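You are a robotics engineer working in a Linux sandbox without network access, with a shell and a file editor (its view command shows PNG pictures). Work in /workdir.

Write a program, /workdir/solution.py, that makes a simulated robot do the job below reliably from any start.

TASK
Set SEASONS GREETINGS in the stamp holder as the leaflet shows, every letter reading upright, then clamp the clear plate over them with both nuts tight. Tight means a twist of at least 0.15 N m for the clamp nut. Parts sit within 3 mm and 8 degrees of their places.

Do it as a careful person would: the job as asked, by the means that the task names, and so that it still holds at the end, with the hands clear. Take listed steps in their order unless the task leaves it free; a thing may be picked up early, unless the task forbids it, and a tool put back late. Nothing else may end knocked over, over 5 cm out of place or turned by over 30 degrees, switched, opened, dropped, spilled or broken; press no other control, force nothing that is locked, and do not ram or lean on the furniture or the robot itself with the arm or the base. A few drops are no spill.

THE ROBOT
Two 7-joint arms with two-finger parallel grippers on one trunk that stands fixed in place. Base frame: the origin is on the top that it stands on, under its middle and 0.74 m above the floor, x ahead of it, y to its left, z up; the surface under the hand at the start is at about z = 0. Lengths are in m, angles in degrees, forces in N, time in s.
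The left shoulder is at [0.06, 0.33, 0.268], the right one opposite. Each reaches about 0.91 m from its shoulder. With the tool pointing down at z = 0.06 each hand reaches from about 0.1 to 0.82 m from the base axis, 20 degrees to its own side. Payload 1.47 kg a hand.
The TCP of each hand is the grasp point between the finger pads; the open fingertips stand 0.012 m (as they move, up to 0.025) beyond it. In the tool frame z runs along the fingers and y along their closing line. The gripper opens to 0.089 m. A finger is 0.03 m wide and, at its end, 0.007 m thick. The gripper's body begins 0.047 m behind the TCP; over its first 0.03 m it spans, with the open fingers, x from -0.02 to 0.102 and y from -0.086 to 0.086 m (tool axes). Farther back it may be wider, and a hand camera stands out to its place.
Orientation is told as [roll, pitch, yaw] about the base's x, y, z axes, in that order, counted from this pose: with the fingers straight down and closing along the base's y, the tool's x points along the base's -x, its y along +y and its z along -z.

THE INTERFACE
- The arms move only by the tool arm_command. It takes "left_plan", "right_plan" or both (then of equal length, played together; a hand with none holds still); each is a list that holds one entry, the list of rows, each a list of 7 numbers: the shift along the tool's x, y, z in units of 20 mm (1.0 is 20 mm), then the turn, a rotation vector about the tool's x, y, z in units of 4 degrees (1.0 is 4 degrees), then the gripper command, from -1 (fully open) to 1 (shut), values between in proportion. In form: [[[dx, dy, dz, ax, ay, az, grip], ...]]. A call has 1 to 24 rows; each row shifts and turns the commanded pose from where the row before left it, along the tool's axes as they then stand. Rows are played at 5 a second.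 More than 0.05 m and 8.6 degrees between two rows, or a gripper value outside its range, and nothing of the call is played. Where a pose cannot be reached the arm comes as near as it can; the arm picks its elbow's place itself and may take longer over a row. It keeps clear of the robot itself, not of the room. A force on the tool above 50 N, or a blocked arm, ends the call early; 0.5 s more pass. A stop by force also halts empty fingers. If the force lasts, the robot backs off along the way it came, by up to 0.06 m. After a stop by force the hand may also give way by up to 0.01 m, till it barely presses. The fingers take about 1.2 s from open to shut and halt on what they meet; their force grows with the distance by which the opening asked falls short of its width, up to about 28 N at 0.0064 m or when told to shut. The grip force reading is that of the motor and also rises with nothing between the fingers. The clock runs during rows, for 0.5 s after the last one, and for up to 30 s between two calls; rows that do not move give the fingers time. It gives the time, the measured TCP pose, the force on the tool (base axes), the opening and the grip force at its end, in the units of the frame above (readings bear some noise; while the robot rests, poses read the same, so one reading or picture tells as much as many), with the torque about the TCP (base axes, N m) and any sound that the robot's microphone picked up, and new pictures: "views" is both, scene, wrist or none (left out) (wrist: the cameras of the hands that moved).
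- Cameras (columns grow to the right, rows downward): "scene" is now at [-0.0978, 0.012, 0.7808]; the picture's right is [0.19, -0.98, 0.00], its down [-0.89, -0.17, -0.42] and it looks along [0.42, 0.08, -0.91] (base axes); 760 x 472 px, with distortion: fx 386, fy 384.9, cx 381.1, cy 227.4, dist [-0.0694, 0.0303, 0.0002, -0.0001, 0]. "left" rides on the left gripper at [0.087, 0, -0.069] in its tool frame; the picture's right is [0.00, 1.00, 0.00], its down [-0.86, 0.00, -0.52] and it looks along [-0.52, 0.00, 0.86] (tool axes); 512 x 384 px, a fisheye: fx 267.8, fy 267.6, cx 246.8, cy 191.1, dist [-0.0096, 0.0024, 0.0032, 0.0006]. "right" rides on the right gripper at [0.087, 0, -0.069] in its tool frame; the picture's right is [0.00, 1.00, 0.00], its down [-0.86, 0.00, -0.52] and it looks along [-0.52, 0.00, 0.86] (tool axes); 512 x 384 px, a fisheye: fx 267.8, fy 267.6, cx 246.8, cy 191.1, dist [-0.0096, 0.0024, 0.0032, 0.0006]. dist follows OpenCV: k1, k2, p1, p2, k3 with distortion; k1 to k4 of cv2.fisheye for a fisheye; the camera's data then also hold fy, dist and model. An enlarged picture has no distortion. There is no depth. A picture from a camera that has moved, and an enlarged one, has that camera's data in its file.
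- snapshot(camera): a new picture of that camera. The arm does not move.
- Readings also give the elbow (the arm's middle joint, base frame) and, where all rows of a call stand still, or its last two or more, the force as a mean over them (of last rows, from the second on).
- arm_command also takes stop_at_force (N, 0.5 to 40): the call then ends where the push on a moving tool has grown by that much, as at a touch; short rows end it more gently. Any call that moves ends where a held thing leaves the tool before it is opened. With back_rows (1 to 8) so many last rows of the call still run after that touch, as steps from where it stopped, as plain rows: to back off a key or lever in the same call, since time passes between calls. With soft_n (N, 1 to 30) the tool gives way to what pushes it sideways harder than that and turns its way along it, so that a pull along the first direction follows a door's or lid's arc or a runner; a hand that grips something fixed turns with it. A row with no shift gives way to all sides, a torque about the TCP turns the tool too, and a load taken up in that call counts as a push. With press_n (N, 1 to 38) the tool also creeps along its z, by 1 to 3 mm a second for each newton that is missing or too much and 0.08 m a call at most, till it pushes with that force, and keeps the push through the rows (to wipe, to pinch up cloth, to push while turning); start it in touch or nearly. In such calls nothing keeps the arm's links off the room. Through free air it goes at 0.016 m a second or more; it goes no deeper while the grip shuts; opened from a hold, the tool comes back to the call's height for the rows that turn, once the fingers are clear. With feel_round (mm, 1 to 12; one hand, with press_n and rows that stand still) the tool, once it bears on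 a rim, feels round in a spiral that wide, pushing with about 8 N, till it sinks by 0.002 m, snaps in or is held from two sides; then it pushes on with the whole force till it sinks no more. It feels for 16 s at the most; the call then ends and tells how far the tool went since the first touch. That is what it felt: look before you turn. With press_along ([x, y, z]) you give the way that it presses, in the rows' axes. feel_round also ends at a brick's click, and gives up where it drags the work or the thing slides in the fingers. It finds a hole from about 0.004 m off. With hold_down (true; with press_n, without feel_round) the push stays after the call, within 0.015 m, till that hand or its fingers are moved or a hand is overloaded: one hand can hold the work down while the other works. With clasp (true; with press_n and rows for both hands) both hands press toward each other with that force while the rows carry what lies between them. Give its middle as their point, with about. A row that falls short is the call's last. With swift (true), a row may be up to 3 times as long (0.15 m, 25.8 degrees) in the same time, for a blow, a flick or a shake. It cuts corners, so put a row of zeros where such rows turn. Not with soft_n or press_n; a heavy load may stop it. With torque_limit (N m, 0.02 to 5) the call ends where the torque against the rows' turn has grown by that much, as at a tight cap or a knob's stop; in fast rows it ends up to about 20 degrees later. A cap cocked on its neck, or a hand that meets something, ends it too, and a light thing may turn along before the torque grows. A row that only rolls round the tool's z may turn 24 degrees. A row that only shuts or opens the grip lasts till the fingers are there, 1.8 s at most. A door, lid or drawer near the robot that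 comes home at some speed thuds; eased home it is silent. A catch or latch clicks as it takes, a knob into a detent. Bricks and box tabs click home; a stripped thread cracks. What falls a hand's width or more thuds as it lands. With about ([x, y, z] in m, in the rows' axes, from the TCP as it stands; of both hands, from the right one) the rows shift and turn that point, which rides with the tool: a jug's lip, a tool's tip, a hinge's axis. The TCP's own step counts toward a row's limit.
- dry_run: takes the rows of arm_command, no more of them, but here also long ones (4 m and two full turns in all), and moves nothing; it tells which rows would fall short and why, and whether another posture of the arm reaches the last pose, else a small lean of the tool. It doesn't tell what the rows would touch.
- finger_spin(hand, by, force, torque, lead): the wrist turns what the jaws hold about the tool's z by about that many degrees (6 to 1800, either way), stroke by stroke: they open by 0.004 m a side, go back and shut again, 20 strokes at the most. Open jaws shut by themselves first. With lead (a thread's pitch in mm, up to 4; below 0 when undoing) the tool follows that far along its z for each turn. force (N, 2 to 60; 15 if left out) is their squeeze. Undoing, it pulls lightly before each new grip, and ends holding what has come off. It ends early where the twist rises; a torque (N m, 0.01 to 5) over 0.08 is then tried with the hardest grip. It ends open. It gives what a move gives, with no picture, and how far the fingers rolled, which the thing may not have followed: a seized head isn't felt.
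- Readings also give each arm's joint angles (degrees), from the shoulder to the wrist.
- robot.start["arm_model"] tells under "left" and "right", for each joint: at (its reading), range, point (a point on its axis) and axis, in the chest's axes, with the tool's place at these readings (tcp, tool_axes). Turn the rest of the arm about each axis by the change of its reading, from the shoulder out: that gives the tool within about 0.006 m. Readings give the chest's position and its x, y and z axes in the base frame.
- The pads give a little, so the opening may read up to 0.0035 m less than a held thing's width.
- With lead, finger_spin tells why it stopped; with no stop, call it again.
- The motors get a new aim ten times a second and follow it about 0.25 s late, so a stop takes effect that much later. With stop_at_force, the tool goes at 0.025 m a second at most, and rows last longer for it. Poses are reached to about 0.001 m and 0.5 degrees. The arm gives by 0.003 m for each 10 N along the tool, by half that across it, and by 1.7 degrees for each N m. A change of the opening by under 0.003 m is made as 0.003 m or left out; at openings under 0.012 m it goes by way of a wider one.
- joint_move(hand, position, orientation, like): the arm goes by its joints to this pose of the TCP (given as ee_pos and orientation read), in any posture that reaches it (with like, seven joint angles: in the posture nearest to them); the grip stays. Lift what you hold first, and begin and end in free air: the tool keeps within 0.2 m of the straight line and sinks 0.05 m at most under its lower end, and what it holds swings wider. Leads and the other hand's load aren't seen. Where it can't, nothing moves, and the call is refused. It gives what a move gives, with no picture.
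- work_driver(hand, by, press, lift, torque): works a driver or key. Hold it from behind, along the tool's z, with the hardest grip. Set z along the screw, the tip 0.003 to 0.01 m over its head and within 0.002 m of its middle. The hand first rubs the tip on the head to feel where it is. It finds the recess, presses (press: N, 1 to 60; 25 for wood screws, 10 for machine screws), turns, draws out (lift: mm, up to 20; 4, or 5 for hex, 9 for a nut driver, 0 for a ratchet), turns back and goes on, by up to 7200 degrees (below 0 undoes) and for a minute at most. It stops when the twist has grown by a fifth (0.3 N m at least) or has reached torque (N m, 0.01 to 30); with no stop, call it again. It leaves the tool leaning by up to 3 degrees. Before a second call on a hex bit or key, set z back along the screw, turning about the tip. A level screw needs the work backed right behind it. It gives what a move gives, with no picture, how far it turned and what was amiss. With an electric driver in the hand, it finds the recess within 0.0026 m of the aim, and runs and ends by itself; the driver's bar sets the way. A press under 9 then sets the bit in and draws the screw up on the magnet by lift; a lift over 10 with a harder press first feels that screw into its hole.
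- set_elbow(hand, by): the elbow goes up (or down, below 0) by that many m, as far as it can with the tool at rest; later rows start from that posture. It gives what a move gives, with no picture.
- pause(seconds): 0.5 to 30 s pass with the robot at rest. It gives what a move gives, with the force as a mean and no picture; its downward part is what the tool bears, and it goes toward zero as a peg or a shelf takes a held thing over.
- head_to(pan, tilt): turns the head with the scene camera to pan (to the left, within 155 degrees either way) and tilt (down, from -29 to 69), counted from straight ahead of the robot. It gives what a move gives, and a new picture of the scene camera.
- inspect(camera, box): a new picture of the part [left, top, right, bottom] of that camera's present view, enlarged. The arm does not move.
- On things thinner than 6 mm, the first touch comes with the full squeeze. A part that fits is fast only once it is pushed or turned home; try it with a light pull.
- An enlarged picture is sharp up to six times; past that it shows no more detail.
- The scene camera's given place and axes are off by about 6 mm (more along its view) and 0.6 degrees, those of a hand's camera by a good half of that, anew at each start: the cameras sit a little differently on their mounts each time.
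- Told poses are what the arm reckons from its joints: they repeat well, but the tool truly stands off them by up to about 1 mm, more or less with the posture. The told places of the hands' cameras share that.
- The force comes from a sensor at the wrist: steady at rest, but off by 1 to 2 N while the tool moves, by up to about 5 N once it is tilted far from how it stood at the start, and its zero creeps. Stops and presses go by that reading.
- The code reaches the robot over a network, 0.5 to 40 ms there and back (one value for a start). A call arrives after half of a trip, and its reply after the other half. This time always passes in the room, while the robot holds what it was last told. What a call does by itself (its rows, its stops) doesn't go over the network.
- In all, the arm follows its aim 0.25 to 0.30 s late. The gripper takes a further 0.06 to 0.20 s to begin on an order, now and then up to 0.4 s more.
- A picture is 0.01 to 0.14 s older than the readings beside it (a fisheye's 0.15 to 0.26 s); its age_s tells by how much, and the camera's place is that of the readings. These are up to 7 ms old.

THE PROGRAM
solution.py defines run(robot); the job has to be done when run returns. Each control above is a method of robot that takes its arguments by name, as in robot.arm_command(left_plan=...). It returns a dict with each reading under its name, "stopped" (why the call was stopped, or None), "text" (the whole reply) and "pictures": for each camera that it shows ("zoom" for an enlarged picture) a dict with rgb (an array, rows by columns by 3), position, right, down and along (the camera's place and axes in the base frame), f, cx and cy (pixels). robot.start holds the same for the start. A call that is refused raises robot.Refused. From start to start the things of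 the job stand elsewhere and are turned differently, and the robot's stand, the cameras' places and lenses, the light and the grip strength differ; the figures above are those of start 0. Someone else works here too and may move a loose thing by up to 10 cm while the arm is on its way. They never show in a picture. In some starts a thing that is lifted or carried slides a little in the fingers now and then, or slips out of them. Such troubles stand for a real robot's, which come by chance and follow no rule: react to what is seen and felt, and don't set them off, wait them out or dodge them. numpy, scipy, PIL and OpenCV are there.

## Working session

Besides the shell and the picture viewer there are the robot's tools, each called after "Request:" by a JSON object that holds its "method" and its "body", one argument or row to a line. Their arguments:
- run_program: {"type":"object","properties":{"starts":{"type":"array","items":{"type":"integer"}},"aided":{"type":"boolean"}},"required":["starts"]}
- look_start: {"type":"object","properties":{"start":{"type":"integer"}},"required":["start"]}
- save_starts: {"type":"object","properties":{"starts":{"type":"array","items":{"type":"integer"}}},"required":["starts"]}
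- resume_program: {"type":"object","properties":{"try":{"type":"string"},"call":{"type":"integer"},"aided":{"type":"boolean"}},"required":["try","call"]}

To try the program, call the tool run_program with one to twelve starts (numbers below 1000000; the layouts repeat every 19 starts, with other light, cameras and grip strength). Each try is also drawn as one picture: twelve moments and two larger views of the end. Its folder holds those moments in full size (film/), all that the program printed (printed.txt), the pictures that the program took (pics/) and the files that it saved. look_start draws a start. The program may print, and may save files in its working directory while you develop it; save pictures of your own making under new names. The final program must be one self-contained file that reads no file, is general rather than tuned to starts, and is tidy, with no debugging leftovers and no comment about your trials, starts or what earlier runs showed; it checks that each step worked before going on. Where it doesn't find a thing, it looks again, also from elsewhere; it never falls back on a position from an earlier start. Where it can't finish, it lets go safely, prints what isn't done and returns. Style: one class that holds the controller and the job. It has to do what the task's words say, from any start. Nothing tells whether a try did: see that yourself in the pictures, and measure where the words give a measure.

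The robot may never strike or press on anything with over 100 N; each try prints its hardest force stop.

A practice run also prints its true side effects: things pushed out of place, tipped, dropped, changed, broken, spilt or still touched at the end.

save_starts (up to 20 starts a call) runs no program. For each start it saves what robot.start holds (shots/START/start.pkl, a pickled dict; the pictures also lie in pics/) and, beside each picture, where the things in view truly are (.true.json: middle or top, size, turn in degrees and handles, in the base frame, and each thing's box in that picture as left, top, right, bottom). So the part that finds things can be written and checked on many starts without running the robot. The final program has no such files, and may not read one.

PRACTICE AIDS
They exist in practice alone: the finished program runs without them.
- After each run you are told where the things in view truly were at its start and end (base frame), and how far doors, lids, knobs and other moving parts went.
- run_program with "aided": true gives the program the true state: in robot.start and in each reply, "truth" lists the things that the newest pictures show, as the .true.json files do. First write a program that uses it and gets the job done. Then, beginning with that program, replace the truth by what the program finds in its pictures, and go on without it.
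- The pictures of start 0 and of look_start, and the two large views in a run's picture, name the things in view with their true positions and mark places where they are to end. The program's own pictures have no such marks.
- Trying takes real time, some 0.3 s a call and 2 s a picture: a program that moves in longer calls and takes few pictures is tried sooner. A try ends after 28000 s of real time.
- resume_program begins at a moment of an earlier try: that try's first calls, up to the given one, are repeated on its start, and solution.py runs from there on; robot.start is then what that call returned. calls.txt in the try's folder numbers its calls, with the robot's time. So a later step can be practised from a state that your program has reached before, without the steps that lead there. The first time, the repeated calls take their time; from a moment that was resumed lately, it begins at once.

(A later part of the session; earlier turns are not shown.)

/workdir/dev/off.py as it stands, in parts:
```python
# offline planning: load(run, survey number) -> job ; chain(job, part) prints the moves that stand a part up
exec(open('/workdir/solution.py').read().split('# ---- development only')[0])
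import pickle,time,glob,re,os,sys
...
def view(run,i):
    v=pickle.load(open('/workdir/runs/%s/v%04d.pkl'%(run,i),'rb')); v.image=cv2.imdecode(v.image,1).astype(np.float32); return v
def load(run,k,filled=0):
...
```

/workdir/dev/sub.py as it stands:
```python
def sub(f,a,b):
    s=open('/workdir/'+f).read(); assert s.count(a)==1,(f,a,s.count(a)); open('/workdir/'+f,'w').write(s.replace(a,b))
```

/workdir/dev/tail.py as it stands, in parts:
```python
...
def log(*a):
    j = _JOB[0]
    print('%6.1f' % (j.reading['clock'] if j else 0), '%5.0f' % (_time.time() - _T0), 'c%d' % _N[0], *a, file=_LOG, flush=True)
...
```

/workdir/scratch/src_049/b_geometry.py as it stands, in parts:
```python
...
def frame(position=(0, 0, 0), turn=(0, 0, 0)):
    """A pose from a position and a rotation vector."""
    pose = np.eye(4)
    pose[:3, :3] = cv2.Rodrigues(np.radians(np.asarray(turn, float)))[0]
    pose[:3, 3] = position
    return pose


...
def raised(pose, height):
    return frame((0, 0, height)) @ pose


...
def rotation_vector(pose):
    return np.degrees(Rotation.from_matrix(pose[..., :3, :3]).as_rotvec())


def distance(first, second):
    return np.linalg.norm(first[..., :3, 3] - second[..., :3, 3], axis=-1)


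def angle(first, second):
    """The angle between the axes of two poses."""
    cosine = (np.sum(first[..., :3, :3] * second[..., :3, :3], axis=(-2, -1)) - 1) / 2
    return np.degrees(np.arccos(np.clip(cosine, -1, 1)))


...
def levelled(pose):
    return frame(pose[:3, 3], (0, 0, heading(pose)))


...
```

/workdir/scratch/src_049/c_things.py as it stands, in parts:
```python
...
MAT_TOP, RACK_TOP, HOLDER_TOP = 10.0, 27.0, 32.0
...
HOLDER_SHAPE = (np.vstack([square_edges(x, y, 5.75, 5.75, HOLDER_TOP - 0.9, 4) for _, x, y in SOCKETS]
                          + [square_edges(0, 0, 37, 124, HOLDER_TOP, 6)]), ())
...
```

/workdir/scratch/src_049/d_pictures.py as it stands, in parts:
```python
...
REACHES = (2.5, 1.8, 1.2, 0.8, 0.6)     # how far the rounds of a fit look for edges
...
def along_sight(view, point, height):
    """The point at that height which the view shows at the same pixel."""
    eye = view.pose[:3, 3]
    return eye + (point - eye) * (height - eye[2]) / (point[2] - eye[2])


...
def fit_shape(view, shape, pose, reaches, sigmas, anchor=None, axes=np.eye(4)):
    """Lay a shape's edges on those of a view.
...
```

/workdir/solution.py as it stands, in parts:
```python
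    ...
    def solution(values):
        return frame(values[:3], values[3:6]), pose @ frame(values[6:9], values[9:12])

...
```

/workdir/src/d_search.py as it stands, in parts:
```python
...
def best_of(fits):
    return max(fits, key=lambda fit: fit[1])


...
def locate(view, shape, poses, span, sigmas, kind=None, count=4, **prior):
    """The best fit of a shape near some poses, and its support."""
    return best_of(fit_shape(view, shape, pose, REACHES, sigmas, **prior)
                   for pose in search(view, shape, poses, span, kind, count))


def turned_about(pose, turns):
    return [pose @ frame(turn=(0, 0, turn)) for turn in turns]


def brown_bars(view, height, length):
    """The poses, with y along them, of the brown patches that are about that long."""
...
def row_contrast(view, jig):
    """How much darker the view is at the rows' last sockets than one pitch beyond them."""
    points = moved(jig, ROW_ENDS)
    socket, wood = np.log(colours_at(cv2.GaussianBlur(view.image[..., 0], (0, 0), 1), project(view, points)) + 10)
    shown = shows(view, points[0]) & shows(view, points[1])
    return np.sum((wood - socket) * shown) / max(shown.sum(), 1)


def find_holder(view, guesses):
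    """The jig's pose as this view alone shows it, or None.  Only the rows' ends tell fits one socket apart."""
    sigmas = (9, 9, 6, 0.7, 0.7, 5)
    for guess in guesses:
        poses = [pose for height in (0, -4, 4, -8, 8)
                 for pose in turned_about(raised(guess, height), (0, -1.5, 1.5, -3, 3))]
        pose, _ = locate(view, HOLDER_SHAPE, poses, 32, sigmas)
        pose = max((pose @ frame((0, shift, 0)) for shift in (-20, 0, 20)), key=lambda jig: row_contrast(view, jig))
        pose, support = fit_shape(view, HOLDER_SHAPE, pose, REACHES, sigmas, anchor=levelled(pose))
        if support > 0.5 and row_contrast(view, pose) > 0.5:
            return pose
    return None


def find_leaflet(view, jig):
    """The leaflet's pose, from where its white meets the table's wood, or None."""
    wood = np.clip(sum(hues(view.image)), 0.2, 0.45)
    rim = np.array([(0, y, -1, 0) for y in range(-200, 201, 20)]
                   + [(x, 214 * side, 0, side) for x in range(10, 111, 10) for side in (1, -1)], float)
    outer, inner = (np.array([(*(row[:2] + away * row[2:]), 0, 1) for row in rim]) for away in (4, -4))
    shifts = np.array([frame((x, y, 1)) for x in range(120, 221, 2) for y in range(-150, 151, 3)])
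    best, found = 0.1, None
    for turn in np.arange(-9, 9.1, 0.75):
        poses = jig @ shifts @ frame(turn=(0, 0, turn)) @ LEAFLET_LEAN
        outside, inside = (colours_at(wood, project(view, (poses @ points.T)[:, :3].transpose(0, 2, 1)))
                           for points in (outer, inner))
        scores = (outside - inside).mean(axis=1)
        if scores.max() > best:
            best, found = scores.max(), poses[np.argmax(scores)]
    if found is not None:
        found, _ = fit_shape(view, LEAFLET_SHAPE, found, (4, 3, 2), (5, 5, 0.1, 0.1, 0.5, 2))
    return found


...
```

View /workdir/scratch/a.png

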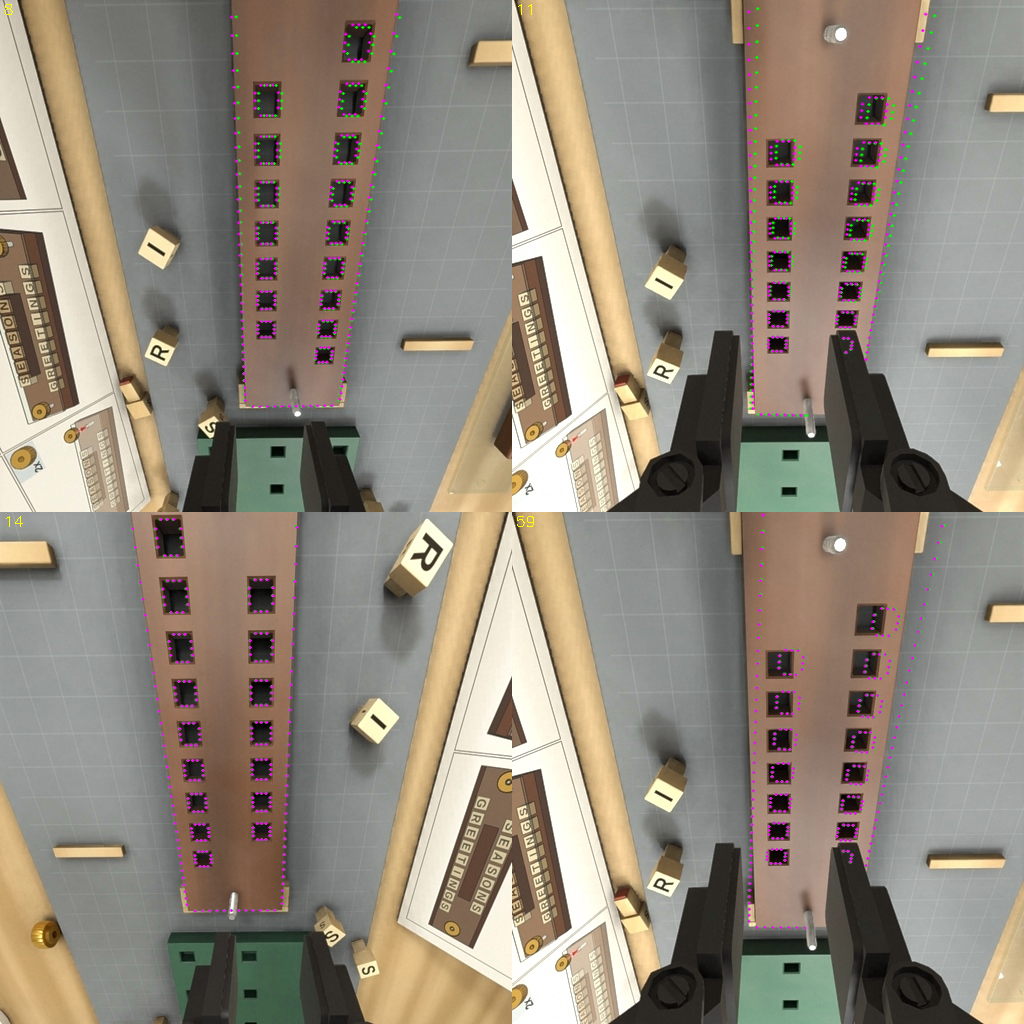

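```bash
cd /workdir && cat > dev/fh.py <<'EOF'
exec(open('/workdir/dev/off.py').read())
def fh2(view, guesses):
    sigmas = (9, 9, 6, 0.7, 0.7, 5)
    for pose in guesses:
        for _ in range(3):
            poses = [turned for height in (0, -4, 4, -8, 8)
                     for turned in turned_about(raised(pose, height), (0, -1.5, 1.5, -3, 3))]
            pose, _ = locate(view, HOLDER_SHAPE, poses, 32, sigmas)
            pose = max((pose @ frame((0, shift, 0)) for shift in (-20, 0, 20)), key=lambda jig: row_contrast(view, jig))
            pose, support = fit_shape(view, HOLDER_SHAPE, pose, REACHES, sigmas, anchor=levelled(pose))
            if support > 0.8: break
            found=pose; pose=levelled(pose)
        if support > 0.5 and row_contrast(view, pose) > 0.5:
            return pose
    return None
rng=np.random.default_rng(int(sys.argv[1])); res={'old':[],'new':[]}; T={'old':0,'new':0}
runs=sorted(glob.glob('/workdir/runs/04[89]*'))[int(sys.argv[1])::2]
for d in runs:
    run=d.split('/')[-1]; t=open(d+'/log.txt').read().split(' prepared ')[0]
    for m in list(re.finditer(r' fit v(\d+) sup ([\d.]+) \[(.*?)\] \[(.*?)\]',t))[:8]:
        v=view(run,int(m[1])); ref=frame(np.array(m[3].split(),float),np.array(m[4].split(),float))
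        if v.camera=='scene' or (float(m[2])>0.6 and rng.random()<0.4): continue
        g=frame((rng.uniform(-13,13),rng.uniform(-13,13),rng.uniform(-7,7)))@levelled(ref)@frame(turn=(0,0,rng.uniform(-1.5,1.5))) if float(m[2])>0.6 else v.jig
        out=[]
        for k,f in (('old',find_holder),('new',fh2)):
            t0=time.time(); p=f(v,[g]); T[k]+=time.time()-t0
            s=0 if p is None else fit_shape(v,HOLDER_SHAPE,p,REACHES[-1:],(0.01,)*6)[1]
            res[k].append((p is not None and distance(p,ref)<4,s)); out.append('None' if p is None else '%.2f %.1f %.1f'%(s,distance(p,ref),angle(p,ref)))
        if min(res['old'][-1][1],res['new'][-1][1])<0.65: print(run,m[1],m[2],out,flush=True)
for k in res: print(k,len(res[k]),np.mean(res[k],axis=0).round(3).tolist(),np.sum(np.array(res[k])[:,1]<0.65),T[k])
EOF
(OMP_NUM_THREADS=1 python3 dev/fh.py 0 > /tmp/f0.txt 2>&1 & OMP_NUM_THREADS=1 python3 dev/fh.py 1 > /tmp/f1.txt 2>&1; wait; cat /tmp/f0.txt /tmp/f1.txt)
```

```text
old 64 [1.0, 0.854] 0 11.940770149230957
new 64 [1.0, 0.852] 0 16.313912391662598
048_start135 25 0.94 ['0.62 1.4 0.4', '0.92 0.1 0.1']
049_start154 11 0.49 ['None', '0.86 1.3 1.3']
049_start154 27 0.46 ['None', '0.86 1.3 1.4']
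old 59 [0.966, 0.83] 3 11.138368844985962
new 59 [1.0, 0.864] 0 15.879547595977783
```

```bash
cd /workdir && cat > /tmp/e1.py <<'EOF'
exec(open('dev/sub.py').read())
s=open('src/d_search.py').read()
a=s.index('def find_holder('); b=s.index('def find_leaflet(')
s=s[:a]+'''def fit_holder(view, guess):
    """The jig's pose near a guess, and its support.  Only the rows' ends tell fits one socket apart."""
    sigmas = (9, 9, 6, 0.7, 0.7, 5)
    poses = [pose for height in (0, -4, 4, -8, 8)
             for pose in turned_about(raised(guess, height), (0, -1.5, 1.5, -3, 3))]
    pose, _ = locate(view, HOLDER_SHAPE, poses, 32, sigmas)
    pose = max((pose @ frame((0, shift, 0)) for shift in (-20, 0, 20)), key=lambda jig: row_contrast(view, jig))
    return fit_shape(view, HOLDER_SHAPE, pose, REACHES, sigmas, anchor=levelled(pose))


def find_holder(view, guesses):
    """The jig's pose as this view alone shows it, or None."""
    for guess in guesses:
        pose, support = fit_holder(view, guess)
        for _ in range(2):
            pose, support = best_of([(pose, support), fit_holder(view, levelled(pose))])
        if support > 0.5 and row_contrast(view, pose) > 0.5:
            return pose
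    return None


'''+s[b:]
open('src/d_search.py','w').write(s)
EOF
python3 /tmp/e1.py && python3 dev/build.py dev/tail.py && sed -i 's/for k,f in ((.old.,find_holder),(.new.,fh2))/for k,f in (("old",fh2),("new",find_holder))/; s/rng.random()<0.4/rng.random()<0.3/' dev/fh.py && (OMP_NUM_THREADS=1 python3 dev/fh.py 0 > /tmp/f0.txt 2>&1 & OMP_NUM_THREADS=1 python3 dev/fh.py 1 > /tmp/f1.txt 2>&1; wait; cat /tmp/f0.txt /tmp/f1.txt); cat > /tmp/t1.py <<'EOF'
exec(open('/workdir/dev/off.py').read())
for i in (11,27,43,59,75):
    v=view('049_start154',i); p=find_holder(v,[v.jig]); print(i,p[:3,3],rotation_vector(p),fit_shape(v,HOLDER_SHAPE,p,REACHES[-1:],(0.01,)*6)[1])
# the head camera's wide view and its calibration view
for d in sorted(glob.glob('/workdir/runs/04[89]*')):
    run=d.split('/')[-1]; ids=sorted(int(f[-8:-4]) for f in glob.glob(d+'/v*.pkl'))
    v=view(run,ids[0]); p=find_holder(v,brown_bars(v,HOLDER_TOP,248)); jig=pickle.load(open(d+'/prepared.pkl','rb'))[1]
    print(run,v.camera,None if p is None else ((along_sight(v,p[:3,3],0)-jig[:3,3]).round(),round(float(angle(levelled(p),jig)),1),round(fit_shape(v,HOLDER_SHAPE,p,REACHES[-1:],(0.01,)*6)[1],2)))
EOF
python3 /tmp/t1.py
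```

```text
1991 lines
old 77 [1.0, 0.851] 0 20.835941791534424
new 77 [1.0, 0.853] 0 44.05838918685913
old 65 [1.0, 0.865] 0 18.50394034385681
new 65 [1.0, 0.869] 0 39.02588224411011
11 [385.3 -39.9  -4.3] [ 0.  -0.2  0.1] 0.860246816586825
27 [385.4 -39.7  -4.2] [ 0.  -0.3  0.1] 0.8557280734074975
43 [385.6 -39.8  -4.5] [ 0.  -0.3  0.2] 0.8532780597804208
59 [385.6 -39.9  -4.3] [ 0.1 -0.3  0.1] 0.861836108083631
75 [385.3 -40.1  -4.5] [-0.1 -0.2  0.1] 0.8534408426639454
048_start121 scene (array([ 1., -2.,  0.]), 0.3, 0.94)
048_start122 scene (array([ 2., 10.,  0.]), 0.2, 0.93)
048_start124 scene (array([-1., -8., -0.]), 0.2, 0.95)
048_start126 scene (array([ 5., 10.,  0.]), 0.8, 0.91)
048_start128 scene (array([-5.,  3.,  0.]), 0.0, 0.89)
048_start129 scene (array([-7.,  0.,  0.]), 0.1, 0.92)
048_start131 scene (array([-3., -4., -0.]), 0.6, 0.91)
048_start132 scene (array([6., 7., 0.]), 0.6, 0.94)
048_start134 scene (array([  3., -12.,   0.]), 0.2, 0.93)
048_start135 scene (array([ 1., -3.,  0.]), 0.7, 0.89)
048_start136 scene (array([3., 1., 0.]), 0.3, 0.93)
048_start138 scene (array([ 1., -2.,  0.]), 0.3, 0.95)
049_start141 scene (array([21.,  4.,  0.]), 0.4, 0.92)
049_start142 scene (array([-4.,  5., -0.]), 0.4, 0.93)
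049_start144 scene (array([ 5., -2., -0.]), 0.2, 0.92)
049_start146 scene (array([4., 9., 0.]), 0.8, 0.9)
049_start147 scene (array([-10.,   6.,  -0.]), 0.2, 0.93)
049_start149 scene (array([ 2., -6.,  0.]), 0.0, 0.92)
049_start152 scene (array([9., 2., 0.]), 0.3, 0.92)
049_start154 scene (array([22., -3.,  0.]), 0.2, 0.93)
049_start155 scene (array([-6., 14.,  0.]), 0.1, 0.92)
049_start156 scene (array([-1., -4.,  0.]), 0.3, 0.94)
049_start157 scene (array([-8., -2.,  0.]), 0.1, 0.95)
049_start158 scene (array([11., -1., -0.]), 0.0, 0.94)
```

```bash
cd /workdir && cat > /tmp/t2.py <<'EOF'
src=open('/workdir/solution.py').read().split('# ---- development only')[0].replace('poses, 32, sigmas','poses, SPAN, sigmas')
exec(open('/workdir/dev/off.py').read()); exec(src); import sys
SPAN=int(sys.argv[1])
rng=np.random.default_rng(1); res={}
for d in sorted(glob.glob('/workdir/runs/04[89]*')):
    run=d.split('/')[-1]; t=open(d+'/log.txt').read().split(' prepared ')[0]
    for m in list(re.finditer(r' fit v(\d+) sup ([\d.]+) \[(.*?)\] \[(.*?)\]',t))[:4]:
        if float(m[2])<0.6: continue
        v=view(run,int(m[1])); ref=frame(np.array(m[3].split(),float),np.array(m[4].split(),float))
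        r=rng.choice([20,28,36]); a=rng.uniform(0,6.28)
        g=frame((r*np.cos(a),r*np.sin(a),rng.uniform(-7,7)))@levelled(ref)@frame(turn=(0,0,rng.uniform(-1.5,1.5)))
        p=find_holder(v,[g]); res.setdefault(int(r),[]).append(0 if p is None else 1 if distance(p,ref)<4 else -1)
print(SPAN,{k:(v.count(1),v.count(0),v.count(-1)) for k,v in res.items()})
EOF
(OMP_NUM_THREADS=1 python3 /tmp/t2.py 32 & OMP_NUM_THREADS=1 python3 /tmp/t2.py 44; wait)
```

```text
32 {28: (32, 0, 0), 20: (28, 0, 0), 36: (32, 2, 1)}
44 {28: (32, 0, 0), 20: (28, 0, 0), 36: (32, 2, 1)}
```

```bash
cd /workdir && wc -l src/*.py && awk 'length>116 {print FILENAME": "FNR}' src/*.py; ls; ls dev
```

```text
   21 src/a_head.py
  219 src/b_geometry.py
  229 src/c_things.py
  171 src/d_pictures.py
  343 src/d_search.py
  130 src/e_arm.py
  173 src/f_robot.py
  150 src/g_survey.py
  132 src/h_plan.py
  168 src/i_handle.py
  143 src/j_job.py
 1879 total
dev
pics
runs
scratch
shots
solution.py
src
start0
base0.py
build.py
crops.py
dv.py
fh.py
fit0.py
glyphs.py
held.py
kin.py
kin0.py
ld.py
lg.py
lg.sh
m1.py
m10.py
m11.py
m12.py
m13.py
m14.py
m15.py
m16.py
m17.py
m18.py
m19.py
m2.py
m20.py
m21.py
m3.py
m4.py
m5.py
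m6.py
m7.py
m8.py
m9.py
mont.py
off.py
old_geometry.py
p1.py
p2.py
p3.py
p4.py
p5.py
p6.py
sub.py
sv.py
t1.py
t2.py
t3.py
t4.py
t5.py
t6.py
t7.py
t8.py
tail.py
truth.py
x1.py
x10.py
x11.py
x2.py
x3.py
x4.py
x5.py
x6.py
x7.py
x8.py
x9.py
```

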